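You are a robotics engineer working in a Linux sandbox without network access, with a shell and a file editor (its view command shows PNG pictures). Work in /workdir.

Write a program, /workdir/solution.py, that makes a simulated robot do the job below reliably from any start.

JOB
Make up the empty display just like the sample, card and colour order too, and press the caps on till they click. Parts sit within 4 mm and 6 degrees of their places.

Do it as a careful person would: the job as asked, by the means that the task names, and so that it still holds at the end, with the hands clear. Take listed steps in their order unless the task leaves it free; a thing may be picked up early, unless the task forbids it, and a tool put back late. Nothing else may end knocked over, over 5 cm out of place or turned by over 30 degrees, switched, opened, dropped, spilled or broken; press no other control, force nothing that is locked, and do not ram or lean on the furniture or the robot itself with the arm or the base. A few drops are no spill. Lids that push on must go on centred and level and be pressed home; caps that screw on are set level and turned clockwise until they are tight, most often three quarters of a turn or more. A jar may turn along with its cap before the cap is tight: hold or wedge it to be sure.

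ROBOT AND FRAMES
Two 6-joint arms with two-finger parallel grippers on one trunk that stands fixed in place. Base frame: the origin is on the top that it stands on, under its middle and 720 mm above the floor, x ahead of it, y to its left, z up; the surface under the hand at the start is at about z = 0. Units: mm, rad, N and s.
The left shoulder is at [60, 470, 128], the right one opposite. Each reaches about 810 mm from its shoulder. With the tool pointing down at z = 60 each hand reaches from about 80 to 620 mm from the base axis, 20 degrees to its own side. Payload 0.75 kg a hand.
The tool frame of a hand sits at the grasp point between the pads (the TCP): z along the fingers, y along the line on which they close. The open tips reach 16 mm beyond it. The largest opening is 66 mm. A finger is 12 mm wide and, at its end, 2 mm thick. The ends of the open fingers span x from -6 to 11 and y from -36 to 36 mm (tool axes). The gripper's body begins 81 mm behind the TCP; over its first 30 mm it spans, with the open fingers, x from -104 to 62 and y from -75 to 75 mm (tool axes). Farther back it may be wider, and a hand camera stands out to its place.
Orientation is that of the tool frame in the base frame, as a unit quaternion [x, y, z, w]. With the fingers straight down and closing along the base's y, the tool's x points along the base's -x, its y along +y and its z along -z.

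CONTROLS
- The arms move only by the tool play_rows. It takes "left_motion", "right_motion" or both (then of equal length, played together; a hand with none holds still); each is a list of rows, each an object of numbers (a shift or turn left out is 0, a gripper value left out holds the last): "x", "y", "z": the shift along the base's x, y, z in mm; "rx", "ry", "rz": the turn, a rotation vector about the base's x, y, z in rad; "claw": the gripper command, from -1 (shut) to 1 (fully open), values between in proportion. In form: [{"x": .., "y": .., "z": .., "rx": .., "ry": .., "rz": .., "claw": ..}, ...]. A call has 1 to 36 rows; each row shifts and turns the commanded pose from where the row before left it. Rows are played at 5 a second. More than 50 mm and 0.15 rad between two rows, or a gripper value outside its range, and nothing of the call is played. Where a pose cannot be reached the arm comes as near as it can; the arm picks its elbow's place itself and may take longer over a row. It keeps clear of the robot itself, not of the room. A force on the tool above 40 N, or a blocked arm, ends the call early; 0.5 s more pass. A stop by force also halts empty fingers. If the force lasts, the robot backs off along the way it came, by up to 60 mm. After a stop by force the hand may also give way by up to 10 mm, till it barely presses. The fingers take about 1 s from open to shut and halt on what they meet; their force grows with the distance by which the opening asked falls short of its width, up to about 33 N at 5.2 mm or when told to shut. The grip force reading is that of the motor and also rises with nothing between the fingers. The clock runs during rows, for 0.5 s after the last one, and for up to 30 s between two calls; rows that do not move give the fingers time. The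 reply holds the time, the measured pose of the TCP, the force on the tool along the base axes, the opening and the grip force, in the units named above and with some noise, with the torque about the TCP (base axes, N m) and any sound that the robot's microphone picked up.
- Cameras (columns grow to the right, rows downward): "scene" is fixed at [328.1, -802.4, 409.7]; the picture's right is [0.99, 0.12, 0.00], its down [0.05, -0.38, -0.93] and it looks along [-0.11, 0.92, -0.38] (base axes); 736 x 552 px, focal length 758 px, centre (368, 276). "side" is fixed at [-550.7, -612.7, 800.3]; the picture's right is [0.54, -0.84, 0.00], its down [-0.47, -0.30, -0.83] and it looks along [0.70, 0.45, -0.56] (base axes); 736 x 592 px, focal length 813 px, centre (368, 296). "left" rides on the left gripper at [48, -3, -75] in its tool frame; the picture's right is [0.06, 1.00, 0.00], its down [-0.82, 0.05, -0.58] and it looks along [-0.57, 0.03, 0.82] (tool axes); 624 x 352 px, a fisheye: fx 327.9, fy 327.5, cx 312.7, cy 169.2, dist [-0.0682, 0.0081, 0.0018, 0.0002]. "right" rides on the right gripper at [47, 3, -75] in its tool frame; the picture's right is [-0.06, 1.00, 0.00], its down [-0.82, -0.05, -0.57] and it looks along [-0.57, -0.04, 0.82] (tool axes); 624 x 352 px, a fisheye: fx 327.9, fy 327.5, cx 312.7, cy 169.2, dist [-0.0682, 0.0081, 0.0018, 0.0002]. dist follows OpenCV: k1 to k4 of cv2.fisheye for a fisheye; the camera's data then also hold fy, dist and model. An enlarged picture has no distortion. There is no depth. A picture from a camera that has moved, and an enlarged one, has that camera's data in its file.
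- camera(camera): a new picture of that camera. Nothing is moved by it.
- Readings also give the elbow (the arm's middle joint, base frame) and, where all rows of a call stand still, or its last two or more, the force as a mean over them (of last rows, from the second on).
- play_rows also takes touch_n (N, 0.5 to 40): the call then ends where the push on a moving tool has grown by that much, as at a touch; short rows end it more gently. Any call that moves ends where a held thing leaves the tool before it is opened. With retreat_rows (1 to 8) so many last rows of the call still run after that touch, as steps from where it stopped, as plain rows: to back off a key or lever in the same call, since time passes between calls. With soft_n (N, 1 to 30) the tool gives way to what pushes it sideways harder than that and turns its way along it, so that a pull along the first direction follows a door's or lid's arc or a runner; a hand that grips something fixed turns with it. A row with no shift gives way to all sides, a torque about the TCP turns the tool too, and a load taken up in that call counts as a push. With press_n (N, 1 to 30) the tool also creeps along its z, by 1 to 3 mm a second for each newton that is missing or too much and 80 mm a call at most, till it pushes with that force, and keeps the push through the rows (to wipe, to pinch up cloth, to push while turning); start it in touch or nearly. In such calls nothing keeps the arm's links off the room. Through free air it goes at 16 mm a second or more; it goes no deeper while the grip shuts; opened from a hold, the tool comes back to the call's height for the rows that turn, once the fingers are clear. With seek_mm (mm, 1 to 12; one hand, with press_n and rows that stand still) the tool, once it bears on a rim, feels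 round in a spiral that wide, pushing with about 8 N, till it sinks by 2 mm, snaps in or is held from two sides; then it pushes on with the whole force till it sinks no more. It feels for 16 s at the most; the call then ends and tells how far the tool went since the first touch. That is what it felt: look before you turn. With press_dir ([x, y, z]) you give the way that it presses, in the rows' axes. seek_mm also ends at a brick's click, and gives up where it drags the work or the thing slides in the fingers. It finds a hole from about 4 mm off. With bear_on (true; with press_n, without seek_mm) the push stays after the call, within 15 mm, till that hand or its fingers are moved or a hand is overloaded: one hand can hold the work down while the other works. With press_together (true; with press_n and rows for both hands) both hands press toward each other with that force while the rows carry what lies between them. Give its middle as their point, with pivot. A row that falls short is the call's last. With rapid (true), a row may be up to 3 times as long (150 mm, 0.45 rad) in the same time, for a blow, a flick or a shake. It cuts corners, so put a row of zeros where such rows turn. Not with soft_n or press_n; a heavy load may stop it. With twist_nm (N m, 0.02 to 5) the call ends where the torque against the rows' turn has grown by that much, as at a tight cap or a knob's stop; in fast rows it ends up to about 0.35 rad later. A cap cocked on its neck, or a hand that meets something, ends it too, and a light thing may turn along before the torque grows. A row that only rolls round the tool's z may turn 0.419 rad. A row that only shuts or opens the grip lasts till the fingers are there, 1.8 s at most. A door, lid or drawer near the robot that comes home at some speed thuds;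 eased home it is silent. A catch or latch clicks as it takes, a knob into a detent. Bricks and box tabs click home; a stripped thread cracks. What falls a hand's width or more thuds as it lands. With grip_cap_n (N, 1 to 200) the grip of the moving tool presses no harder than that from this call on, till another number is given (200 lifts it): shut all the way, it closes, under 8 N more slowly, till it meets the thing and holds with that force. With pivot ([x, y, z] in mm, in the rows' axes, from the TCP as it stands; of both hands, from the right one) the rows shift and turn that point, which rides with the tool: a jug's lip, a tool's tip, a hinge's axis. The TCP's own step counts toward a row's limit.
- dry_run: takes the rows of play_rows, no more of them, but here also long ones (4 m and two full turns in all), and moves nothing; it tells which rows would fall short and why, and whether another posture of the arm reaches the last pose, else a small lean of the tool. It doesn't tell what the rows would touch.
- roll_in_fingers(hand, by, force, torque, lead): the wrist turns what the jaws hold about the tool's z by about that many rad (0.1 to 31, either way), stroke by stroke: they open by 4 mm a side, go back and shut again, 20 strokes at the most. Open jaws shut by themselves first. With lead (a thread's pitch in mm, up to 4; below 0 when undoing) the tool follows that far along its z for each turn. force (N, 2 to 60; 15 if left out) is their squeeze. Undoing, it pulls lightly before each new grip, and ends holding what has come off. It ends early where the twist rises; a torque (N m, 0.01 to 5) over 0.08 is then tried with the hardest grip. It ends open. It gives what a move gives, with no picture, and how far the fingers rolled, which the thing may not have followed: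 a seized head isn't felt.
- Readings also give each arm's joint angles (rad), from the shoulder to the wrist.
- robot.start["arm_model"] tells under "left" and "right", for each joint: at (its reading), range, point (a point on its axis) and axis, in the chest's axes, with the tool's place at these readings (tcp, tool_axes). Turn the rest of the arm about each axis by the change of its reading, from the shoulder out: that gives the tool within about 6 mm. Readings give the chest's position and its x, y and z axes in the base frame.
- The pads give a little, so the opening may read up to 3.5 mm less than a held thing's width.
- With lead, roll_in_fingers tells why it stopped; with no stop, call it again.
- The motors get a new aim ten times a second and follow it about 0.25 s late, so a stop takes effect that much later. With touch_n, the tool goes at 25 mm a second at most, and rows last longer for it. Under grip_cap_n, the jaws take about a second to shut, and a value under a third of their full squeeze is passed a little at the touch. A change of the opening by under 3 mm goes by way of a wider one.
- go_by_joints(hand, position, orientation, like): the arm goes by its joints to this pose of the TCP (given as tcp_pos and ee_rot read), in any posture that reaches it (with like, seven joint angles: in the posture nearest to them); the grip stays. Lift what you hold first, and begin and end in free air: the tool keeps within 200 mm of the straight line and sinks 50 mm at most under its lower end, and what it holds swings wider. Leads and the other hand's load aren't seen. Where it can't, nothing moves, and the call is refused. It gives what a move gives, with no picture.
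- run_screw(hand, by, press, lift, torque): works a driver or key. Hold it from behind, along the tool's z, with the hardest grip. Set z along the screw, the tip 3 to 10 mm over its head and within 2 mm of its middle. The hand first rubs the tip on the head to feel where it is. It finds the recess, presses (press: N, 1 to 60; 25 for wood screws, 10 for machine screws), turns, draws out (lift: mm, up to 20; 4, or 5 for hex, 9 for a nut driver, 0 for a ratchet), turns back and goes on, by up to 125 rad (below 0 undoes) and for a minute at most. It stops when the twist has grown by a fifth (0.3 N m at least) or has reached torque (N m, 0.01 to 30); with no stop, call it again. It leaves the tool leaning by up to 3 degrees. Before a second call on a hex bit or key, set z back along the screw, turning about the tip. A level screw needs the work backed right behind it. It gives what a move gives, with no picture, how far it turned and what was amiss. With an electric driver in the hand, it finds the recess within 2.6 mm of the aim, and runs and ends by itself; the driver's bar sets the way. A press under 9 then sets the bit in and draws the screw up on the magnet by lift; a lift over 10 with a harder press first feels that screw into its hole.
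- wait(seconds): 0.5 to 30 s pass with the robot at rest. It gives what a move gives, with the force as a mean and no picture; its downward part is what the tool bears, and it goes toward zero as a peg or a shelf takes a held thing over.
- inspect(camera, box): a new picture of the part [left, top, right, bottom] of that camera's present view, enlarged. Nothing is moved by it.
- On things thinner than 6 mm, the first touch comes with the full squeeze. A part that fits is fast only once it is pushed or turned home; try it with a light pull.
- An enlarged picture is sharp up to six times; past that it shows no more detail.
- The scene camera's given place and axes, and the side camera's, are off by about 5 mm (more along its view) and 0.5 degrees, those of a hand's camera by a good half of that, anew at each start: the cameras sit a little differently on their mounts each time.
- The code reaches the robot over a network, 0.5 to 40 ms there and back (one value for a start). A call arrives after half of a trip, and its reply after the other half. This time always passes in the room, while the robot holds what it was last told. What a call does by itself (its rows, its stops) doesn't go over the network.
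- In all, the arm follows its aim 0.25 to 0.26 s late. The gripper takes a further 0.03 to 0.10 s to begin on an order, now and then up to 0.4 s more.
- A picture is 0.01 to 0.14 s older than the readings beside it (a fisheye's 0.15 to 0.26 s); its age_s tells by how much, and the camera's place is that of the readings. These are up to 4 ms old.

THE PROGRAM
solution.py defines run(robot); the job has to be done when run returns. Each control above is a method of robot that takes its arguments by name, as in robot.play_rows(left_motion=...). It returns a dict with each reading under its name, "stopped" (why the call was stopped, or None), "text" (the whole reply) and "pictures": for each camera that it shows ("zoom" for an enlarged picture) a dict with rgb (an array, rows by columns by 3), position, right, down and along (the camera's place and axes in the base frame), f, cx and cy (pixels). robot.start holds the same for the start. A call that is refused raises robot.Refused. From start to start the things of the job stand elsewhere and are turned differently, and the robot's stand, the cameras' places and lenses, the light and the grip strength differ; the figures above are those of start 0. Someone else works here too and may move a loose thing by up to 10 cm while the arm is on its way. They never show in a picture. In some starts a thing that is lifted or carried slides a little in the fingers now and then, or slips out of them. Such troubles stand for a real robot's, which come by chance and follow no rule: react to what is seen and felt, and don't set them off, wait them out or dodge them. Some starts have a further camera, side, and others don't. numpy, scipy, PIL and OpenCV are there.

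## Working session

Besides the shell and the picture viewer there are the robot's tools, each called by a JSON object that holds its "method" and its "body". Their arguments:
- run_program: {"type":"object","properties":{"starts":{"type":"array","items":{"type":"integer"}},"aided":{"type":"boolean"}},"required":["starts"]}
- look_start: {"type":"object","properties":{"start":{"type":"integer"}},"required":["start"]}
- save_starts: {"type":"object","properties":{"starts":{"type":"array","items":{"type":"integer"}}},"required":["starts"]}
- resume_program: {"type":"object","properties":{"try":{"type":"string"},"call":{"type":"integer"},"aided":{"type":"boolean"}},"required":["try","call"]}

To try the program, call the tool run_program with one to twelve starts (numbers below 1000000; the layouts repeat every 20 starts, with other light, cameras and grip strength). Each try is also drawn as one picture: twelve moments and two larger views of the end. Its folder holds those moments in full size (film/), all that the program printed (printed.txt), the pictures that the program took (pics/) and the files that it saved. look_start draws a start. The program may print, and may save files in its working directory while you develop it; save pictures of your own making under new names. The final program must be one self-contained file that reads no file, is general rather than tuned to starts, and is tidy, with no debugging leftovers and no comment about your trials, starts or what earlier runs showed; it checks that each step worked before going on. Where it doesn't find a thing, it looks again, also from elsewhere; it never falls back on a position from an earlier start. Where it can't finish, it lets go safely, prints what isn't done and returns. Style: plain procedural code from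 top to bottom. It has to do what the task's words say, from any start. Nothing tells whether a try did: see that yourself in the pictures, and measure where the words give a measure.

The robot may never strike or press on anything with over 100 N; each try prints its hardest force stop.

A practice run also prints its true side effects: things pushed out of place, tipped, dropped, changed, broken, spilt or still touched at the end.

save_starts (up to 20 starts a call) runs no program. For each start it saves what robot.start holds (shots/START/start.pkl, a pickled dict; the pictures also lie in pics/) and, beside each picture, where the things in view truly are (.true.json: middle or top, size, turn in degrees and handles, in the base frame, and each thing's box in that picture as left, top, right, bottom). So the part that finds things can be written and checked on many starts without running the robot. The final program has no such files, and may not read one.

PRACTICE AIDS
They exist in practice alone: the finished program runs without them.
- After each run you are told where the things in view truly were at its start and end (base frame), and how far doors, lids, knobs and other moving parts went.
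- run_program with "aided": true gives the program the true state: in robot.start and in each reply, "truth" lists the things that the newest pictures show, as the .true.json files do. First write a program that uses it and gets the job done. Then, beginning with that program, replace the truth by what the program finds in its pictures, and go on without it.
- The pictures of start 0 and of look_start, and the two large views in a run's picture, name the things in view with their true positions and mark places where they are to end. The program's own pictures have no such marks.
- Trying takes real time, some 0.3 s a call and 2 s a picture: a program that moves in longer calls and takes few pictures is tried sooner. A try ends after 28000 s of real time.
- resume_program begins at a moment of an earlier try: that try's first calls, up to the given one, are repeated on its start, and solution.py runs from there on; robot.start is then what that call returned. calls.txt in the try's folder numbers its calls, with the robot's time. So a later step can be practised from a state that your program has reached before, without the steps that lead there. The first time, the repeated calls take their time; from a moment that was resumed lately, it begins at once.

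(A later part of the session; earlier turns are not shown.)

```bash
cd /workdir && cat src/e_room.py src/f_move.py src/g_survey.py
```

```text
# ---------------------------------------------------------------- keeping clear

GRIP_POINT = np.array([2.5, 0, 8])
LEAST_GAP = 1.5
# Balls (x, y, z, radius) that cover a finger, from its inner face outwards, and the gripper's body.
FINGER_BALLS = np.array([(2.5 + side * width, r, z, r) for z, width, r in
                         ((15, 3.5, 1.8), (9, 5, 2.5), (2, 7, 4), (-7, 9, 6), (-19, 12, 8.5), (-34, 17, 11), (-52, 16, 13))
                         for side in (-1, 0, 1)])
BODY_BALLS = np.array([(0, y, -86, 22) for y in (-56, -28, 0, 28, 56)] + [(48, 0, -88, 22), (28, 0, -105, 25), (-45, 0, -112, 27)]
                      + [(-88, y, -111, 30) for y in (-22, 22)] + [(0, 0, z, 42) for z in (-125, -165, -205)], float)
FIXTURES = [rod((0, 110), 62, None)] + [rod((0, 150), 105, None, shoulder(h)[:2]) for h in HANDS]
TRUNK_BALLS = np.array([(0, 0, 25, 55), (0, 0, 80, 42)] + [(-.33 * z, 0, 100 + z, 28) for z in range(0, 650, 25)])


def distance(shape, X):
    """Signed distance of points from a solid."""
    if shape['form'] == 'box':
        d = abs(X - shape['mid']) - shape['half']
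    else:
        (z0, z1), off = shape['z'][[0, -1]], X[..., :2] - shape['at']
        d = np.stack([np.hypot(off[..., 0], off[..., 1]) - max(shape['r']), abs(X[..., 2] - (z0 + z1) / 2) - (z1 - z0) / 2], -1)
    return np.linalg.norm(d.clip(min=0), axis=-1) + d.max(-1).clip(max=0)


def thing_balls(thing):
    """Balls that cover a part, in its own frame."""
    if thing['kind'] == 'card':
        return np.array([(x, 0, z, 3) for x in np.linspace(-58, 58, 7) for z in np.linspace(2, 143, 7)])
    (z0, z1), r = thing['shapes'][0]['z'][[0, -1]], max(thing['shapes'][0]['r'])
    return np.array([(0, 0, z, r) for z in np.linspace(z0 + r * .6, z1 - r * .6, 6)])


def tool_balls(tool, opening, load=None):
    """Centres and radii of the balls that cover a gripper and its load, a (thing, pose in the tool) pair."""
    finger = FINGER_BALLS + [0, opening / 2, 0, 0]
    balls = [finger, finger * [1, -1, 1, 1], BODY_BALLS + [0, 0, 0, 5]]
    if load:
        cover = thing_balls(load[0])
        balls.append(np.c_[apply(load[1], cover[:, :3]), cover[:, 3]])
    balls = np.vstack(balls)
    return apply(tool, balls[:, :3]), balls[:, 3]


def arm_balls(hand, q, opening, load=None):
    """The same for an arm from its elbow on."""
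    elbow, wrist, tool = links(hand, q + arms[hand]['errors'][:6])
    centres, radii = tool_balls(tool, opening, load)
    along = np.linspace(0, 1, 7)[:, None]
    forearm = elbow[..., None, :3, 3] * (1 - along) + wrist[..., None, :3, 3] * along
    return np.concatenate([centres, forearm], -2) + arms[hand]['errors'][6:9], np.r_[radii, np.full(len(along), 50.)]


def present_balls(hand):
    return arm_balls(hand, arms[hand]['q'], arms[hand]['opening'])


def rest_of_robot(hand):
    """The balls that cover the trunk and the other arm."""
    centres, radii = present_balls(other(hand))
    return np.r_[centres, TRUNK_BALLS[:, :3]], np.r_[radii, TRUNK_BALLS[:, 3]]


def load_of(hand):
    name = arms[hand]['load']
    return (things[name], arms[hand]['hold']) if name else None


def balls_apart(these, those):
    """The least gap between two sets of balls; the first may come in many postures."""
    (X, radii), (Y, others) = these, those
    squares = np.sum(X ** 2, -1)[..., None] - 2 * X @ Y.T + np.sum(Y ** 2, -1)
    return np.min(np.sqrt(abs(squares)) - radii[:, None] - others, (-1, -2))


def clearance(hand, q, opening, load=None, skip=(), other_arm=True, table_weight=1):
    """For each posture the least distance to the table, the wall behind the sample, the robot and the things."""
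    X, radii = arm_balls(hand, q, opening, load)
    gap = (X[..., 2] - radii - LEAST_GAP) * table_weight + radii + LEAST_GAP
    for shape in FIXTURES:
        gap = np.minimum(gap, distance(shape, X))
    if 'sample' in things:
        behind = apply(inv(things['sample']['T']), X)[..., 1]
        gap = np.minimum(gap, 80 - behind)
    for name, thing in things.items():
        if name not in skip and name != arms[hand]['load'] and (other_arm or thing['on'] != other(hand)):
            near = np.sum((X - thing['T'][:3, 3]) ** 2, -1) < (SIZES[thing['kind']] + 90) ** 2
            for shape in solids(thing) if near.any() else ():
                gap[near] = np.minimum(gap[near], distance(shape, apply(inv(thing['T']), X[near])))
    robot = rest_of_robot(hand) if other_arm else (TRUNK_BALLS[:, :3], TRUNK_BALLS[:, 3])
    return np.minimum(np.min(gap - radii, -1), balls_apart((X, radii), robot))


def strain(q):
    """A cost that grows as a posture nears a joint's end, full stretch or a straight wrist."""
    room = np.minimum(np.minimum(q - JOINT_LOW, JOINT_HIGH - q).min(-1), np.minimum(q[..., 2] - .37, q[..., 4] - .25))
    return np.where(room < .05, np.inf, (.45 - room).clip(min=0) ** 2 * 12)


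def between(a, b, count):
    return a + np.linspace(0, 1, count)[:, None] * (b - a)


def route(hand, goal):
    """Postures through which the arm gets to the goal in free air, raised and folded no more than needed; or None."""
    opening, load = arms[hand]['opening'], load_of(hand)
    ends = np.array([arms[hand]['q'], goal])
    end_gaps, end_places = clearance(hand, ends, opening, load), links(hand, ends)[2][:, :3, 3]

    def shortfall(a, b):
        q = between(a, b, int(abs(b - a) @ [25, 25, 20, 8, 10, 5]) + 3)
        away = np.linalg.norm(links(hand, q)[2][:, None, :3, 3] - end_places, axis=2)
        wanted = np.min(end_gaps - 2 + .25 * away, 1).clip(max=30)
        return max(0, np.max((wanted - clearance(hand, q, opening, load)) / wanted.clip(min=4)))

    def ways_out(end):
        raised = joints_for(hand, shift(z=np.arange(60., 0, -10)) @ true_tool(hand, end))
        found = []
        for detour, first in enumerate([end] + [q for q in raised if q[2] > .35 and abs(q - end).max() < .7][:1]):
            so_far = shortfall(end, first)
            for lift, fold in [(0, 0)] + [(lift, fold) for lift in (.08, .17, .3, .45, .6) for fold in (0, .25, .6)]:
                q = np.clip(first + [0, -lift - fold * .7, fold, 0, lift - fold * .3, 0], JOINT_LOW + .04, JOINT_HIGH - .04)
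                found.append((max(so_far, shortfall(first, q)), lift + fold * .6 + detour * .15, first, q))
        return found

    best, firsts, lasts = (.5, None), ways_out(ends[0]), ways_out(goal)
    for a, b in sorted(((a, b) for a in firsts for b in lasts), key=lambda pair: 30 * max(pair[0][0], pair[1][0]) + pair[0][1] + pair[1][1]):
        if max(a[0], b[0]) < best[0]:
            best = min(best, (max(a[0], b[0], shortfall(a[3], b[3])), [a[2], a[3], b[3], b[2], goal]), key=lambda option: option[0])
    return best[1]
# ---------------------------------------------------------------- moving

# A joint comes to rest short of its aim: by its sag, and by its friction band against the way it moved.
FRICTION_BAND = np.array([.0025, .019, .003, .0015, .002, .0015])
LEAST_MOVE = np.array([.0005, .002, .002, .002, .002, .002])
SHOULDER = np.array([0, 1., 0, 0, 0, 0])
# Postures of the right arm; those of the left are their mirror images.
PARK = (-.15, -.5, 1.7, 0, 1.85, -.15)
WALL_VIEW = (.45, -.6, 1.95, 0, .95, 0)
SURVEY = ((1.34, -.07, 1.45, -.72, 1.59, -1.83), (1.36, .42, .72, -.84, 1.82, -1.93), (1.04, .03, 1.13, -.32, 1.57, -2.51),
          (1.16, .25, .93, .22, 1.53, 2.69), (.16, -.07, 1.36, .8, 1.98, 1.54), (.04, -.44, 1.84, .79, 1.33, 2.02),
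          (.06, -.81, 1.93, .71, 1.53, 2.24))
SURVEY_OFFSETS = ((0, 0, 0, 0, 0, 0), (-.12, -.1, 0, 0, .15, 0), (0, -.18, .1, .15, .1, -.15))


def read_tool(reply, hand):
    return pose(Rotation.from_quat(reply[hand + '_ee_rot']).as_matrix(), reply[hand + '_tcp_pos'])


def note(reply):
    """Take in the readings and the sounds of a reply."""
    heard = ' '.join(line for line in reply['text'].splitlines() if line.startswith('heard'))
    for hand, arm in arms.items():
        read = mirrored(hand, np.delete(reply[hand + '_joint angles'], 2))
        arm.update(q=fused(hand, read, read_tool(reply, hand)), opening=reply[hand + '_opening'])
        if arm['load']:
            part = things[arm['load']]
            part['T'] = true_tool(hand) @ arm['hold']
            part['clicked'] |= part['kind'] == 'cap' and ('snap' in heard or 'click' in heard)
    return reply


def play(hand, aims, opening=None, **options):
    """Play rows that lead the commanded posture through these aims."""
    arm = arms[hand]
    for first in range(0, len(aims), 36):
        T = links(hand, np.array([arm['aim'], *aims[first:first + 36]]))[2]
        steps = np.c_[np.diff(T[:, :3, 3], axis=0), untwist(T[1:] @ inv(T[:-1]))[:, 3:]]
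        rows = [dict(zip(('x', 'y', 'z', 'rx', 'ry', 'rz'), step.tolist())) for step in steps]
        if opening is not None:
            rows[0]['claw'] = float(np.clip(opening / 33 - 1, -1, 1))
        reply = note(job['robot'].play_rows(**{hand + '_motion': rows}, **options))
        arm['aim'] = np.array(aims[first:first + 36][-1])
        if reply['stopped'] or 'out of reach' in reply['text']:
            arm['aim known'] = False
        if reply['stopped']:
            arm['aim'] = arm['q'] + arm['sag']
            raise Trouble(f"the {hand} arm was stopped: {reply['stopped']}")


def in_rows(hand, postures, step):
    """Aims along straight joint moves through the postures, at most step mm apart and eased at both ends."""
    q = np.vstack([between(a, b, 60) for a, b in zip([arms[hand]['aim'], *postures], postures)])
    T = links(hand, q)[2]
    change = untwist(inv(T[:-1]) @ T[1:])
    way = np.r_[0, np.cumsum(np.maximum(np.linalg.norm(change[:, :3], axis=1), np.linalg.norm(change[:, 3:], axis=1) * 300) + 1e-9)]
    pace = np.ones(int(way[-1] / step) + 2)
    pace[[0, -1]] = .5
    return np.array([np.interp(np.cumsum(pace) / pace.sum() * way[-1], way, joint) for joint in q.T]).T


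def learn_friction(hand, before, gain):
    """Correct sag and band by how far the joints came to rest from where they were expected."""
    arm = arms[hand]
    middle = arm['aim'] - arm['sag']
    expected = np.clip(before, middle - arm['band'], middle + arm['band'])
    surprise, way = gain * (expected - arm['q']), np.sign(expected[1] - before[1])
    arm['sag'] = arm['sag'] + surprise
    if way == -arm['way'] and gain < 1:
        wider = np.clip(arm['band'][1] + way * surprise[1] / 2, .01, .03) - arm['band'][1]
        arm['band'][1] += wider
        arm['sag'][1] -= way * wider
    arm['way'] = way or arm['way']


def travel(hand, goal, opening=None, first=False):
    """Take the arm to a posture through free air; if it comes first, the other arm makes way."""
    arm = arms[hand]
    straight = arm_balls(hand, between(arm['q'], goal, 15), 66, load_of(hand))
    if first and not arms[other(hand)]['load'] and balls_apart(straight, present_balls(other(hand))).min() < 60:
        park(other(hand))
    postures = route(hand, goal)
    if postures is None:
        raise Trouble(f'there is no free way for the {hand} arm')
    aims = in_rows(hand, [q + arm['sag'] for q in postures], 28 if arm['load'] else 42)
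    play(hand, [*aims, aims[-1]], opening)
    if not arm['aim known']:
        T = links(hand, arm['aim'])[2]
        with suppress(job['robot'].Refused):
            note(job['robot'].go_by_joints(hand=hand, position=T[:3, 3].tolist(), orientation=Rotation.from_matrix(T[:3, :3]).as_quat().tolist(),
                                           like=np.insert(mirrored(hand, arm['aim']), 2, 0).tolist()))
            arm['aim known'] = True
        return learn_friction(hand, arm['q'], 1)
    last = aims[-1] - aims[max(0, len(aims) - 4)]
    learn_friction(hand, arm['q'] - np.sign(last) * (abs(last) > 2.5 * FRICTION_BAND), 1)


def nudge(hand, T, learn=True):
    """One short, straight move of the tool to T, with each joint aimed past its friction."""
    arm = arms[hand]
    before, goal = arm['q'], joints_for(hand, T)
    if abs(goal - before).max() > .6:
        raise Trouble(f'the {hand} wrist cannot follow this move')
    lead = arm['sag'] + np.sign(goal - before) * (abs(goal - before) > LEAST_MOVE) * arm['band']
    count = int(max(np.linalg.norm(T[:3, 3] - true_tool(hand)[:3, 3]) / 7, abs(goal - before).sum() / .12)) + 1
    aims = between(before, goal, count + 1)[1:] + lead
    lead_in = in_rows(hand, aims[:1], 30)
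    play(hand, [*lead_in, *aims[1:], aims[-1]])
    if learn:
        learn_friction(hand, before, .55)


def glide(hand, T, step=22., learn=True):
    """Move the tool to T along a straight line, correcting after each step."""
    start = true_tool(hand)
    whole = untwist(inv(start) @ T)
    count = int(max(np.linalg.norm(whole[:3]), np.linalg.norm(whole[3:]) * 150) / step) + 1
    for k in range(1, count + 1):
        nudge(hand, start @ twist(whole * k / count), learn)


def settle(hand, T, point=GRIP_POINT, sideways=1., upright=1.5, slant=np.zeros(2)):
    """Move to T and correct until this point of the tool is that near to an upright or slanting line through its place."""
    for _ in range(5):
        miss, angle = apply(true_tool(hand), point) - apply(T, point), np.linalg.norm(untwist(inv(T) @ true_tool(hand))[3:])
        if np.hypot(*miss[:2] - slant * miss[2]) < sideways and abs(miss[2]) < upright and angle < .012:
            break
        glide(hand, T)
    log('settle', hand, _, apply(true_tool(hand), point) - apply(T, point), untwist(true_tool(hand) @ inv(T))[3:] * 57.3) #DEV


def rise(hand, height, step=22., learn=True):
    """Go straight up, as far as the arm reaches."""
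    tools = shift(z=np.linspace(height, 0, 10)) @ true_tool(hand)
    able = np.flatnonzero(joints_for(hand, tools)[:, 2] > .33)
    if len(able):
        glide(hand, tools[able[0]], step, learn)


def set_opening(hand, opening, rows=3, **options):
    play(hand, [arms[hand]['aim']] * rows, opening, **options)


def parked(hand):
    return abs(arms[hand]['q'] - mirrored(hand, PARK)).max() < .1


def park(hand):
    if not parked(hand):
        travel(hand, mirrored(hand, PARK))


# ---------------------------------------------------------------- looking

# The line of sight that passes between the fingertips, as a frame in the tool.
SIGHT = shift(47.6, 0, -75.2) @ turn('y', -.52)


def look(hand, box=WIDE):
    return make_view(hand, job['robot'].inspect(camera=hand, box=[int(v) for v in box])['pictures']['zoom'])


def look_at(hand, point, width):
    """An enlarged picture that shows so much of the surroundings of a point."""
    Y, size = apply(inv(true_camera(hand)), point), np.array([624, 352])
    half = np.clip(165 * width / np.linalg.norm(Y), 45, 175)
    middle = np.clip(size / 2 + 320 * np.arccos(unit(Y)[2]) * unit(Y[:2]), half, size - half)
    return look(hand, [*middle - half, *middle + half])


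def watch(hand, X, skip=None, along=None):
    """Put this hand's camera where it sees the points X well, if it can along one of some level directions.

    After each new survey it prefers another side.
    """
    arm, point = arms[hand], np.mean(X, 0)
    azimuth, elevation, away, roll = (a.ravel() for a in np.meshgrid(
        np.radians(np.arange(0, 360, 15.)), np.radians((25, 38, 50)), (300., 380., 470.), np.radians(np.arange(0, 360, 45.))))
    tools = pose(p=point) @ turn('z', azimuth) @ turn('y', 1.5 * np.pi - elevation) @ shift(z=-away) @ turn('z', roll) @ inv(SIGHT)
    q = np.vstack([arm['q'], joints_for(hand, tools)])
    sights = true_tool(hand, q) @ SIGHT
    to_point = point - sights[:, :3, 3]
    cost = strain(q) + np.linalg.norm(to_point, axis=1) / 400 + .1 * abs(q - arm['q']).sum(1) + .25 * np.minimum(np.arange(len(q)), 1)
    cost[np.sum(unit(to_point) * sights[:, :3, 2], 1) < .985] = np.inf
    if along is not None:
        cost += np.sqrt(1 - np.max((unit(to_point[:, :2]) @ unit(np.array(along)[:, :2]).T) ** 2, 1))
    if job['surveys'] > 1:
        cost += .4 * unit(to_point) @ turn('z', 2.4 * job['surveys'])[:3, 0]
    order = np.argsort(cost)[:min(300, np.isfinite(cost).sum())]
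    if len(order):
        order = order[(clearance(hand, q[order], 66) > 35)
                      & (balls_apart(arm_balls(hand, q[order], 66), present_balls(other(hand))) > 70)][:60]
    for k in order:
        view = dict(hand=hand, C=true_camera(hand, q[k]), img=np.empty((352, 624, 0)), f=330., centre=np.array([312., 170.]),
                    opening=66., robot=rest_of_robot(hand))
        cost[k] += 3 * np.mean(~(in_sight(view, X, skip, 3, through_tubes=False) & past_robot(view, X)))
    for k in order[np.argsort(cost[order])][:5]:
        if k and route(hand, q[k]):
            log('watch', hand, cost[k], np.degrees([azimuth[k - 1], elevation[k - 1], roll[k - 1]]), away[k - 1]) #DEV
            return travel(hand, q[k], 66)
        if not k:
            return set_opening(hand, 66) if arm['opening'] < 60 else None


# ---------------------------------------------------------------- the survey

# The hand camera's place and axes in the left tool; the right one is its mirror image.
CAMERA_PLACE = np.array([47.6, -2.8, -75.2])
CAMERA_AXES = np.array([[.0597, .9982, 0], [-.8175, .0489, -.5738], [-.5738, .0345, .8183]])
# Edges of a finger that its camera sees, from the inner face outwards, each with the direction into the finger.
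FINGER_EDGES = (((8.75, 3.07, 13.9), (13.96, 13.87, -11.55), (-1, 0, 0)), ((4.96, -.02, 16.76), (0, -.08, 16.68), (0, 1, 0)),
                ((-2.23, .06, 15.05), (-13.12, 3.05, -15.4), (0, 1, 0)))


def start_arms(start):
    for hand in HANDS:
        T, mirror = read_tool(start, hand), np.array([1, SIDE[hand], 1])
        axes = (CAMERA_AXES * mirror * [[SIDE[hand]], [1], [1]]).T
        arms[hand] = {'stated mount': inv(T) @ camera_pose(start['pictures'][hand]),
                      'mount': pose(Rotation.from_matrix(axes).as_matrix(), CAMERA_PLACE * mirror),
                      'errors': np.zeros(15), 'aim': joints(hand, T), 'aim known': False, 'sag': np.zeros(6),
                      'band': FRICTION_BAND.copy(), 'way': 1, 'load': None, 'hold': None}
    note(start)


def measure_mount(hand, view):
    """Find where the camera sits against the fingers, which the view shows against the wall."""
    shapes = []
    for side in (-1, 1):
        mirror, gap = np.array([1, side, 1]), np.array([0, view['opening'] / 2, 0])
        shapes += [dict(form='line', ends=(np.array(edge[:2]) + gap) * mirror, inward=edge[2] * mirror, tint=DARK) for edge in FINGER_EDGES]
    mount = arms[hand]['mount']
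    found = max((fit(dict(name='fingers', shapes=shapes), [dict(view, opening=200.)], (2.5, 2.5, 3, .001, .001, .006), view['C'],
                     view['C'] @ shift(z=z) @ inv(mount)) for z in (0, -4, 4, -8, 8)), key=lambda found: found['share'])
    log('mount', hand, found['share'], untwist(inv(mount) @ inv(found['T']) @ view['C'])) #DEV
    SHOW(dict(view, opening=200.), dict(name='fingers', shapes=shapes), found['T']) #DEV
    if found['share'] > .6:
        arms[hand]['mount'] = inv(found['T']) @ view['C']


def survey_views():
    """Pictures of the whole table from both hands; each survey takes them from somewhat other places."""
    views, offset = [], SURVEY_OFFSETS[job['surveys'] % len(SURVEY_OFFSETS)]
    for hand in sorted(HANDS, key=lambda h: -SIDE[h] * true_tool(h)[1, 3]):
        park(hand)
    for hand in HANDS:
        if not job['surveys']:
            travel(hand, mirrored(hand, WALL_VIEW), 66)
            measure_mount(hand, look(hand, (140, 60, 484, 290)))
        postures, load = mirrored(hand, np.add(SURVEY, offset)), load_of(hand)
        for posture in postures[clearance(hand, postures, 66, load) > (40 if load else 15)]:
            travel(hand, posture, None if load else 66)
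            views.append(look(hand))
        park(hand)
    job['surveys'] += 1
    return views


def colour_order(colours):
    """The colour names, each used once, that suit these four measured colours best."""
    costs = np.linalg.norm((np.nan_to_num(colours)[:, None] - list(COLOURS.values())) * [.4, 1, 1.5], axis=2)
    return [list(COLOURS)[k] for k in linear_sum_assignment(costs)[1]]


def print_faces_front(views, T, name):
    """Whether the green heading of the card at T is on its -y face."""
    greenness = []
    for side in (-1, 1):
        facing = [view for view in views if side * unit(apply(inv(T), view['C'][:3, 3]) - [0, 0, 125])[1] > .25]
        X = apply(T, [(x, 2 * side, z) for x in np.linspace(-45, 45, 10) for z in (108, 118, 128, 138)])
        green = colours_at(facing, X, name)[:, 2] if facing else np.array([np.nan])
        greenness.append(np.nanmedian(green) if np.isfinite(green).any() else .1)
    log('print', name, greenness) #DEV
    return greenness[0] > greenness[1]


def find_furniture(views):
    """Calibrate the arms and find the block, the sample, the racks and the card's holder; gives the names of those not found."""
    names = ('block', 'sample', 'cone rack', 'holder', 'tube rack')
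    if 'block' in things or first_calibration(views):
        for spread in ((12, 12, 8, .03, .03, .04), (4, 4, 3, .012, .012, .015), (2, 2, 2, .008, .008, .01)):
            for name in names:
                found = name not in things and find(name, name, [view for view in views if view.get('trusted')] or views)
                if found: log('find', name, found['share'], found['count']) #DEV
                if found:
                    add_thing(name, name, found['T'])
            if 'holder' in things and 'card' not in things:
                add_thing('card', 'card', things['holder']['T'] @ shift(z=6), on='holder')
            finer_calibration(views, spread)
    return [name for name in names if name not in things]


def survey():
    """Find everything and read the sample."""
    views = []
    for _ in SURVEY_OFFSETS:
        views += survey_views()
        missing = find_furniture(views)
        if not missing:
            break
    else:
        raise Trouble(f'the {missing[0]} was not found')
    card = things['card']
    card['T'] = fit(card, best_views(views, card['T'], 'card'), (1, 1, .5, .02, .005, .02))['T']
    if not print_faces_front(views, card['T'], 'card'):
        card['T'] = card['T'] @ turn('z', np.pi)
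    sample_T = things['sample']['T']
    job['card turn'] = 0 if print_faces_front(views, sample_T @ shift(y=SLOT_Y, z=8), 'sample') else np.pi
    job['order'] = colour_order(colours_at(views, apply(sample_T, [(*at, 103) for at in HOLES]), 'sample'))
    for k, at in enumerate(RACK_PLACES):
        add_thing(f'tube {k + 1}', 'tube', things['tube rack']['T'] @ shift(*at, 5), on='tube rack')
    X = apply(things['cone rack']['T'], [(*at, z) for at in RACK_PLACES for z in np.linspace(60, 85, 6)])
    cones = np.nanmedian(colours_at(best_views(views, things['cone rack']['T']), X).reshape(4, 6, 3), 1)
    log('cones', cones.tolist(), job['order']) #DEV
    for colour, at in zip(colour_order(cones), RACK_PLACES):
        add_thing(colour + ' cone', 'cone', things['cone rack']['T'] @ shift(*at, 6), 'cone rack', colour)
    for colour in COLOURS:
        found = find(colour + ' cap', 'cap', views, look=colour)
        log('find', colour, found and (found['share'], found['count'])) #DEV
        if found:
            add_thing(colour + ' cap', 'cap', found['T'], colour=colour)
    log('things', {n: t['T'][:3, 3].round(1).tolist() for n, t in things.items()}) #DEV
```

```bash
cd /workdir && cat src/h_plan.py src/i_work.py
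```

```text
# ---------------------------------------------------------------- choosing grips

# For each kind of part: the height at which it is gripped, its width there, the squeeze, the leans of the tool in degrees,
# how far it is lifted to come free, how far above its seat it starts to go in, how much deeper the fit gets tight,
# and how far above its seat it is let go.
GRIPS = {'tube': dict(height=81, width=21.6, force=25, leans=range(-20, 61, 10), lift=45, entry=26, lead=2.5, release=2),
         'cone': dict(height=79, width=11.6, force=6, leans=range(-20, 61, 10), lift=42, entry=90, lead=0, release=28),
         'cap': dict(height=12.5, width=26, force=30, leans=range(-50, 41, 10), lift=45, entry=13, lead=2, release=0),
         'card': dict(height=131, width=2, force=30, leans=range(-70, 71, 10), lift=40, entry=26, lead=0, release=2)}
HOVER = 45.
SPINS = turn('z', np.radians(np.arange(0, 360, 8.)))


def seat_of(part):
    base, place = part['seat']
    return things[base]['T'] @ place


def spins_of(part):
    return SPINS[:1] if part['kind'] == 'card' else SPINS


def holds_of(part):
    """The ways to hold a part: for each a cost and the part's pose in the tool."""
    grip, card = GRIPS[part['kind']], part['kind'] == 'card'
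    lean, x, flip = (a.ravel() for a in np.meshgrid(np.radians(grip['leans']), (-46., -23, 0, 23, 46) if card else 0., (0, np.pi) if card else 0.))
    holds = shift(*GRIP_POINT) @ turn('y', -np.pi - lean) @ shift(-x, 0, -grip['height']) @ turn('z', flip)
    clear_of_palm = apply(holds, thing_balls(part)[:, :3])[..., 2].min(1) > -50
    return ((lean - .1) ** 2 + (x / 60) ** 2)[clear_of_palm], holds[clear_of_palm]


def pose_costs(hand, tools, rises, opening, skip):
    """How awkward it is to pass straight up or down through these heights over each tool pose."""
    rises = np.array(rises, float)
    q = joints_for(hand, shift(z=rises)[:, None] @ tools.reshape(-1, 4, 4))
    cost = strain(q).max(0) + .25 * np.sin(q[0, :, 3]) ** 2
    cost[abs(q[-1] - q[0]).max(-1) > 1.2] = np.inf
    able = np.isfinite(cost)
    if able.any():
        gap = clearance(hand, q[:, able], opening, skip=skip, other_arm=False, table_weight=4)
        wanted = np.minimum(8 + .3 * (rises - rises[0]), 20)[:, None]
        cost[able] += np.where(gap.min(0) < LEAST_GAP, np.inf, np.max((1 - gap / wanted).clip(min=0) ** 2, 0) * 4)
    return cost.reshape(tools.shape[:-2])


def pick_costs(hand, part, holds, T):
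    """For each hold the cost of the best way to pick the part up from T, and the tool's pose against the part then."""
    grasps = spins_of(part)[:, None] @ inv(holds)
    cost = pose_costs(hand, T @ grasps, (0, 22, HOVER), GRIPS[part['kind']]['width'] + 17, (part['name'],))
    return cost.min(0), grasps[cost.argmin(0), np.arange(len(holds))]


def seat_costs(hand, part, holds, spins):
    """For each turn of the part about its axis and each hold, the cost of bringing it to its seat."""
    grip = GRIPS[part['kind']]
    return pose_costs(hand, seat_of(part) @ spins[:, None] @ inv(holds), (grip['release'], grip['entry'], grip['entry'] + 35),
                      grip['width'] + 10, (part['name'],) + part['seat'][:1] * (part['kind'] != 'tube'))


def put_costs(hand, part, holds):
    """For each hold the cost of the best way to bring the part to its seat, and the part's turn about its axis then."""
    cost = seat_costs(hand, part, holds, spins_of(part))
    return cost.min(0), spins_of(part)[cost.argmin(0)]


def plan_direct(part, T):
    """The cheapest (cost, hand, grasp) with which one hand takes a part from T to its seat."""
    costs, holds = holds_of(part)
    options = []
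    for hand in HANDS:
        cost, grasps = pick_costs(hand, part, holds, T)
        able = np.isfinite(cost)
        if able.any():
            cost[able] += costs[able] + put_costs(hand, part, holds[able])[0]
        options.append((cost.min(), hand, grasps[cost.argmin()]))
    return min(options, key=lambda option: option[0])


def plan_hand_over(giver, card, hold):
    """The cheapest (cost, pose of the card, grasp) with which the other hand takes over the card to put it in its slot."""
    costs, holds = holds_of(card)
    apart = np.min([balls_apart(tool_balls(shift(z=z) @ inv(holds), 19), tool_balls(inv(hold), 12)) for z in (-HOVER, 0, HOVER)], 0)
    costs = costs + put_costs(other(giver), card, holds)[0] + np.where(apart < 12, np.inf, 10 / apart.clip(min=1))
    places = flat(*(a.ravel() for a in np.meshgrid((200., 280, 360), (-100., 0, 100), np.radians(np.arange(0, 360, 30.)))), 135.)
    places = places[apply(inv(things['sample']['T']), places[:, :3, 3])[:, 1] < -130]
    giving, best = pose_costs(giver, places @ inv(hold), (0, HOVER), 12, ('card',)), np.argsort(costs)[:8]
    cost = giving[:, None] + costs[best] + pose_costs(other(giver), places[:, None] @ inv(holds[best]), (0, HOVER), 19, ('card',))
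    place, k = np.unravel_index(cost.argmin(), cost.shape)
    return cost[place, k], places[place], inv(holds[best[k]])


def free_spots(part):
    """Places on the table with room round them, those between the arms first."""
    X = np.mgrid[140:480:20, -300:301:20, 15:16].reshape(3, -1).T.astype(float)
    room = np.min([distance(shape, apply(inv(thing['T']), X)) for thing in things.values() if thing is not part
                   for shape in solids(thing)] + [distance(shape, X) for shape in FIXTURES], 0)
    order = np.argsort(np.hypot(X[:, 0] - 260, 1.5 * X[:, 1]) - 4 * room.clip(max=70))
    return shift(*X[order[room[order] > 30], :2].T)


def plan_set_down(hand, part, hold, anew=True):
    """The cheapest (cost, pose of the part) at which to stand a held part on the table, perhaps to be picked up anew."""
    options = [(np.inf, None)]
    for spot in free_spots(part)[:24:4]:
        cost, grasps = pick_costs(hand, part, hold[None], spot)
        if np.isfinite(cost[0]):
            options.append((cost[0] + (plan_direct(part, spot)[0] if anew else 0), spot @ grasps[0] @ hold))
    return min(options, key=lambda option: option[0])


def plan_pick(part):
    """The hand and the grasp with which to pick a part up; where one hand cannot do it all, it will pass the part on."""
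    options = [plan_direct(part, part['T'])]
    if options[0][0] > 4 and part['kind'] != 'cone':
        costs, holds = holds_of(part)
        for hand in HANDS:
            cost, grasps = pick_costs(hand, part, holds, part['T'])
            best = np.argsort(cost + costs)[:40 if part['kind'] == 'card' else 2]
            for k in best[np.isfinite(cost[best])]:
                onward = (plan_hand_over if part['kind'] == 'card' else plan_set_down)(hand, part, holds[k])[0]
                options.append((cost[k] + costs[k] + onward + 2, hand, grasps[k]))
    cost, hand, grasp = min(options, key=lambda option: option[0])
    log('PLAN', part['name'], options[0][0], cost, hand, np.degrees(np.arcsin(grasp[2, 0])), grasp[:3, 3]) #DEV
    if not np.isfinite(cost):
        raise Trouble(f"no hand can take the {part['name']} to its place")
    return hand, grasp


# ---------------------------------------------------------------- measuring from close by

# How far a thing may be from where it is thought to be: shifts along and turns about x, y and z.
STANDING = (4, 4, 1.5, .004, .004, .02)
BETWEEN_ARMS = (2.5, 2.5, 2, .007, .007, .01)
ON_TABLE = (3, 3, 1, .003, .003, .001)
IN_HOLE = (.4, .4, .6, .02, .02, .001)
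IN_SLOT = (.6, .6, .6, .025, .005, .008)
IN_FINGERS = (3, 1, 3, .015, .06, .015)
SLIDES = ((0, 0, 0), (7, 0, 0), (-7, 0, 0), (0, 7, 0), (0, -7, 0), (0, 0, .17), (0, 0, -.17))
LET_GO = {'tube': (.4, .4, 3, .02, .02, .001), 'cone': (1.5, 1.5, 3, .03, .03, .001),
          'cap': (1, 1, 2, .02, .02, .001), 'card': (.6, .6, 3, .025, .005, .008)}


def measure(name, views, spread, frame=None, start=None, least=.35):
    """Update a thing's pose from these views; tells whether it was seen about where it should be."""
    thing = things[name]
    found = fit(thing, views, spread, frame, start)
    log('  fit', name, found['share'], found['count'], untwist(inv(thing['T']) @ found['T']) * np.repeat([1, 57.3], 3)) #DEV
    for view in views: SHOW(view, thing, found['T']) #DEV
    seen = found['share'] > least and found['count'] > 12
    if seen:
        place_thing(name, found['T'])
    return seen


def measure_standing(name, views):
    """The same for a thing on the table, searching wider if need be."""
    spread = ON_TABLE if things[name]['kind'] == 'cap' else STANDING
    return any(measure(name, views, wider * np.array(spread), start=levelled(things[name]['T']), least=.45) for wider in (1, 2))


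def measure_held(hand, views, spread=IN_FINGERS):
    """Update how the load sits in the fingers; where it is seen poorly, it may have slid farther."""
    arm, part = arms[hand], things[arms[hand]['load']]
    tool = true_tool(hand, views[0]['q'] if views[0]['hand'] == hand else None)
    part['T'], pads = tool @ arm['hold'], tool @ shift(*GRIP_POINT)
    found = fit(part, views, spread, pads)
    if found['share'] < .55:
        slid = [fit(part, views, IN_FINGERS, pads, pads @ shift(x, 0, z) @ turn('y', angle) @ inv(pads) @ part['T']) for x, z, angle in SLIDES]
        log('  wider', found['share'], [f['share'] for f in slid]) #DEV
        slid = [f for f in slid if f['share'] > found['share'] + .12 and distance(part['shapes'][0], apply(inv(f['T']), pads[:3, 3])) < 6]
        found = max(slid, key=lambda f: f['share'], default=found)
    log('  held', part['name'], found['share'], found['count'], untwist(inv(part['T']) @ found['T']) * np.repeat([1, 57.3], 3)) #DEV
    for view in views: SHOW(view, part, found['T']) #DEV
    if found['share'] < .25:
        raise Trouble(f"the {part['name']} is not seen in the fingers")
    part['T'], arm['hold'] = found['T'], inv(tool) @ found['T']


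def display_views(hand, point):
    """Look at a point of the display from this hand and from the other, and bring both views into line by the block."""
    block, views, found_edges, edge_count = things['block'], [], 0, 1
    for view in (look_at(hand, point, 200), look_at(other(hand), (point + 2 * apply(block['T'], [0, 0, 50])) / 3, 270)):
        found = fit(block, [view], BETWEEN_ARMS if views else STANDING, start=levelled(block['T']))
        log('  block', view['hand'], found['share'], found['count'], untwist(inv(block['T']) @ found['T']) * np.repeat([1, 57.3], 3)) #DEV
        SHOW(view, block, found['T']) #DEV
        found_edges, edge_count = found_edges + found['share'] * found['count'], edge_count + found['count']
        if found['count'] > 40 and found['share'] > .6:
            if views:
                view['C'] = block['T'] @ inv(found['T']) @ view['C']
            else:
                place_thing('block', found['T'])
            views.append(view)
    if not views or found_edges < .55 * edge_count:
        raise Trouble('the block is not where it was')
    return views


def measure_at_seat(hand, part, spread=IN_FINGERS):
    views = display_views(hand, part['T'][:3, 3])
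    base = part['seat'][0]
    if base != 'block' and not measure(base, views, IN_HOLE, things[base]['T'] @ shift(z=13)):
        raise Trouble(f'{base} is not seen in the block')
    measure_held(hand, views, spread)


def grip_place(part):
    return apply(part['T'], [0, 0, GRIPS[part['kind']]['height']])


def height_over_seat(part):
    return apply(inv(seat_of(part)) @ part['T'], part['tip'])[2]


def sits(part):
    """Whether a part's measured pose is that of its seat, and a cap has clicked."""
    off, middle = inv(seat_of(part)) @ part['T'], thing_balls(part)[:, :3].mean(0)
    log('SITS', part['name'], apply(off, middle) - middle, np.degrees(np.arccos(min(1, off[2, 2])))) #DEV
    return np.linalg.norm(apply(off, middle) - middle) < 4 and off[2, 2] > np.cos(.1) and (part['kind'] != 'cap' or part['clicked'])


# ---------------------------------------------------------------- handling the parts

# The torque that each joint gives for a radian between its aim and its place, in N mm.
STIFFNESS = np.array([150, 150, 260, 60, 100, 60]) * 1e3
# For each try at starting a part into its place: how it is shifted, and how a round one is turned.
TRIES = ((0, 0, 0), (0, .7, .2), (0, -.7, -.2), (.7, 0, .1), (-.7, 0, -.1), (0, 1.5, .2), (0, -1.5, -.2))


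def grip_holds(hand, part):
    width = GRIPS[part['kind']]['width']
    return max(.4, width - 5) < arms[hand]['opening'] < width + 2


def pick(hand, part, grasp):
    """Take a part from where it stands, or from the other hand, and lift it clear."""
    grip, arm, name, base = GRIPS[part['kind']], arms[hand], part['name'], part['on']
    travel(hand, joints_for(hand, shift(z=HOVER) @ part['T'] @ grasp), grip['width'] + 17, first=True)
    for height in (14, 0):
        if base not in HANDS:
            view = look_at(hand, grip_place(part), 150)
            if (height or not base) and not measure_standing(root_of(name), [view]):
                raise Trouble(f'the {root_of(name)} is not where it was')
            if base and not measure(name, [view], IN_SLOT if part['kind'] == 'card' else IN_HOLE, part['T'] @ shift(z=10)):
                raise Trouble(f'the {name} is not where it was')
        settle(hand, shift(z=height) @ part['T'] @ grasp, sideways=2.5 if height else 1., upright=4 if height else 1.5)
    set_opening(hand, 0, 6, grip_cap_n=grip['force'])
    if not grip_holds(hand, part):
        set_opening(hand, 0, 6)
    log('gripped', name, arm['opening']) #DEV
    if not grip_holds(hand, part):
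        raise Trouble(f'the fingers missed the {name}')
    if base in HANDS:
        let_go(base, hand)
    hold = inv(true_tool(hand)) @ part['T']
    off_centre = apply(hold @ grasp, GRIP_POINT)[1]
    arm.update(load=name, hold=shift(y=-off_centre) @ hold)
    part['on'] = hand
    if base in HANDS:
        return park(base)
    rise(hand, grip['lift'], 16)
    if not grip_holds(hand, part):
        raise Trouble(f'the {name} slipped out of the fingers')


def let_go(hand, on):
    """Open the fingers a little and lift the hand clear."""
    part = things[arms[hand]['load']]
    arms[hand]['load'], part['on'] = None, on
    opening = GRIPS[part['kind']]['width'] + 10
    set_opening(hand, opening)
    if arms[hand]['opening'] < opening - 3:
        set_opening(hand, opening)
    rise(hand, HOVER)


def dip(hand, depth):
    """Lower the tool by the shoulder alone, so that a part that meets something presses lightly and does not skid."""
    arm = arms[hand]
    start = arm['q'] + arm['sag'] + SHOULDER * arm['band']
    start[1] = max(start[1], arm['aim'][1])
    depth = max(depth, 2)
    aims = between(start, start - SHOULDER * depth / tool_motion(hand, arm['q'])[1, 2], int(depth / 2.5) + 2)
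    play(hand, [*in_rows(hand, aims[:1], 30), *aims[1:], aims[-1]])
    arm['way'] = 1


def tool_at(hand, part, height):
    """The tool's pose with the held part so high over its seat."""
    return seat_of(part) @ shift(z=height) @ part['spin'] @ inv(arms[hand]['hold'])


def line_up(hand, part, sideways):
    """Bring a part's tip to just over its place, on the arc along which a dip will take it in."""
    grip, tip = GRIPS[part['kind']], apply(arms[hand]['hold'], part['tip'])
    q = joints_for(hand, tool_at(hand, part, grip['entry'] - grip['lead']))
    way = (apply(true_tool(hand, q + SHOULDER * .001), tip) - apply(true_tool(hand, q), tip)) / .001
    settle(hand, true_tool(hand, q + SHOULDER * (grip['lead'] + 4.5) / way[2]), tip, sideways, 2, way[:2] / way[2])


def enter(hand, part):
    """Start a held part into its hole or slot or over its tube; where it catches, lift it and aim again."""
    grip, arm, spin = GRIPS[part['kind']], arms[hand], part['spin']
    glide(hand, tool_at(hand, part, grip['entry'] + 12))
    for x, y, angle in TRIES:
        turned = spin @ turn('z', angle * (part['kind'] != 'card'))
        part['spin'] = shift(x, y) @ (turned if seat_costs(hand, part, arm['hold'][None], turned[None]) < np.inf else spin)
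        line_up(hand, part, 1)
        measure_at_seat(hand, part, np.array(IN_FINGERS) / 2)
        line_up(hand, part, .4)
        log('dip from', apply(inv(seat_of(part) @ shift(z=grip['entry'])) @ part['T'], part['tip'])) #DEV
        for _ in range(2):
            dip(hand, height_over_seat(part) - grip['entry'] + grip['lead'] + 8)
            log('dip to', apply(inv(seat_of(part) @ shift(z=grip['entry'])) @ part['T'], part['tip'])) #DEV
            depth = grip['entry'] - height_over_seat(part)
            if depth > grip['lead'] + 5.2 or part['clicked']:
                return
            if depth < 1.6:
                break
        log('BLOCKED', part['name'], x, y, angle) #DEV
        nudge(hand, shift(z=max(4, depth + 4)) @ true_tool(hand), learn=False)
    raise Trouble(f"the {part['name']} does not go in")


def corner_first(corner, inset, tilt):
    """The card's pose against its seat when it is tilted about a lower corner that is so far in from its place."""
    side = np.sign(corner[0])
    return shift(x=corner[0] - side * inset) @ turn('y', side * tilt) @ shift(*-corner)


def enter_slot(hand, card):
    """Put one corner of the card into the slot, slide it to the slot's end and swing the other corner in."""
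    corners, entry = np.array([[60., 0, 0], [-60, 0, 0]]), GRIPS['card']['entry']
    spins = np.array([corner_first(corner, 6, .1) for corner in corners])
    k = seat_costs(hand, card, arms[hand]['hold'][None], spins).argmin()
    card.update(tip=corners[k], spin=spins[k])
    enter(hand, card)
    for tilt in (.1, .1, .05, 0):
        card['spin'] = corner_first(corners[k], -1.5, tilt)
        nudge(hand, tool_at(hand, card, entry - 8), learn=False)
        log('swing', apply(inv(seat_of(card) @ shift(z=entry)) @ card['T'], corners)) #DEV
    measure_at_seat(hand, card)
    log('swung', apply(inv(seat_of(card) @ shift(z=entry)) @ card['T'], corners)) #DEV
    card.update(tip=corners[1 - k], spin=np.eye(4))
    if height_over_seat(card) > entry - 2:
        raise Trouble('the card does not go into its slot')


def lower(hand, part, goal, step):
    """Lower a part that has started into its place, until it is at most the goal over its seat or goes no farther."""
    halts = 0
    for _ in range(8):
        height = height_over_seat(part)
        log('going in', untwist(inv(seat_of(part) @ part['spin']) @ part['T']) * np.repeat([1, 57.3], 3)) #DEV
        if height < goal + 2.5 or part['clicked'] or halts == 3:
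            break
        nudge(hand, tool_at(hand, part, max(height - step, goal + 1)), learn=part['kind'] == 'cone')
        if height_over_seat(part) > height - 1.5:
            dip(hand, 4)
            halts += 1


def press_home(hand, cap):
    """Push a held cap down, harder and harder, until it clicks."""
    arm = arms[hand]
    start = arm['q'] + arm['sag'] + SHOULDER * arm['band']
    for force in (5, 10, 15, 20, 26, 32):
        if cap['clicked']:
            break
        aim = start - force * tool_motion(hand, arm['q'])[:, 2] / STIFFNESS
        play(hand, [*in_rows(hand, [aim], 6), aim])
        log('press', force, height_over_seat(cap)) #DEV
    play(hand, in_rows(hand, [arm['q'] + arm['sag']], 30))
    if not cap['clicked']:
        raise Trouble(f"the {cap['name']} does not click")


def put(hand, part):
    """Take a held part to its seat and put it in; one that has slid far in the fingers is left to be planned anew."""
    grip, arm, name = GRIPS[part['kind']], arms[hand], part['name']
    hovers = [joints_for(hand, tool_at(hand, part, grip['entry'] + z)) for z in ((90, 70, 50, 35) if part['seat'][0] == 'block' else (35,))]
    travel(hand, next((q for q in hovers if strain(q) < .5), hovers[-1]), first=True)
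    marks = np.r_[apply(seat_of(part), [(x, 0, grip['entry'] + z) for z in (5, 15, 30, 45) for x in (-grip['width'] / 2, grip['width'] / 2)]),
                  apply(things['block']['T'], [(x, y, BLOCK_TOP + 4) for x in (-95, 95) for y in (-40, 40)])]
    along_slot = (seat_of(part) @ turn('z', np.array([-.45, .45])))[:, :3, 0]
    watch(other(hand), marks, name, along_slot if part['kind'] == 'card' else [true_tool(hand)[:3, 1]])
    planned = arm['hold']
    measure_at_seat(hand, part)
    if np.linalg.norm(untwist(inv(planned) @ arm['hold']) / np.repeat([12, .1], 3)) > 1:
        return
    if part['kind'] == 'cone':
        centres, radii = tool_balls(inv(arm['hold']), arm['opening'])
        settle(hand, tool_at(hand, part, grip['entry'] + 6), arm['hold'][:3, 3])
        lower(hand, part, grip['entry'] + 8 - np.min(centres[:, 2] - radii), 20)
    else:
        (enter_slot if part['kind'] == 'card' else enter)(hand, part)
        lower(hand, part, grip['release'], 8)
    if part['kind'] == 'cap':
        press_home(hand, part)
    elif height_over_seat(part) > grip['entry'] - 12:
        raise Trouble(f'the {name} sticks on its way in')
    let_go(hand, part['seat'][0])
    part['T'] = seat_of(part)
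    part['done'] = measure(name, display_views(hand, grip_place(part)), LET_GO[part['kind']]) and sits(part)
    if not part['done']:
        raise Trouble(f'the {name} does not sit in its place')


def hand_over(giver, card):
    """Pass the card to the other hand."""
    cost, place, grasp = plan_hand_over(giver, card, arms[giver]['hold'])
    if not np.isfinite(cost):
        raise Trouble('the card cannot be passed to the other hand')
    travel(giver, joints_for(giver, place @ inv(arms[giver]['hold'])), first=True)
    watch(other(giver), apply(card['T'], thing_balls(card)[::4, :3]), 'card', [card['T'][:3, 1]])
    measure_held(giver, [look_at(other(giver), apply(card['T'], [0, 0, 75]), 240)], np.array(IN_FINGERS) * [1, 2, 1, 1, 1, 1])
    pick(other(giver), card, grasp)


def set_down(hand, part, anew=True):
    """Stand a held part on the table; anew, where it can be picked up again to go to its seat."""
    cost, T = plan_set_down(hand, part, arms[hand]['hold'], anew)
    if not np.isfinite(cost):
        raise Trouble(f"there is no place to set the {part['name']} down")
    travel(hand, joints_for(hand, shift(z=HOVER) @ T @ inv(arms[hand]['hold'])), first=True)
    settle(hand, shift(z=5) @ T @ inv(arms[hand]['hold']), sideways=3)
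    dip(hand, part['T'][2, 3] + 3)
    let_go(hand, None)
    part['T'] = flat(*part['T'][:2, 3], 0.)


def bring(part):
    """One go at taking a part towards its seat."""
    if part['name'] not in things:
        raise Trouble(f"the {part['name']} is not found")
    if part['on'] not in HANDS:
        hand, grasp = plan_pick(part)
        pick(hand, part, grasp)
    hand = part['on']
    cost, spins = put_costs(hand, part, arms[hand]['hold'][None])
    if np.isfinite(cost[0]):
        part.update(spin=spins[0], tip=np.zeros(3))
        put(hand, part)
    elif part['kind'] == 'card':
        hand_over(hand, part)
    else:
        set_down(hand, part)
```

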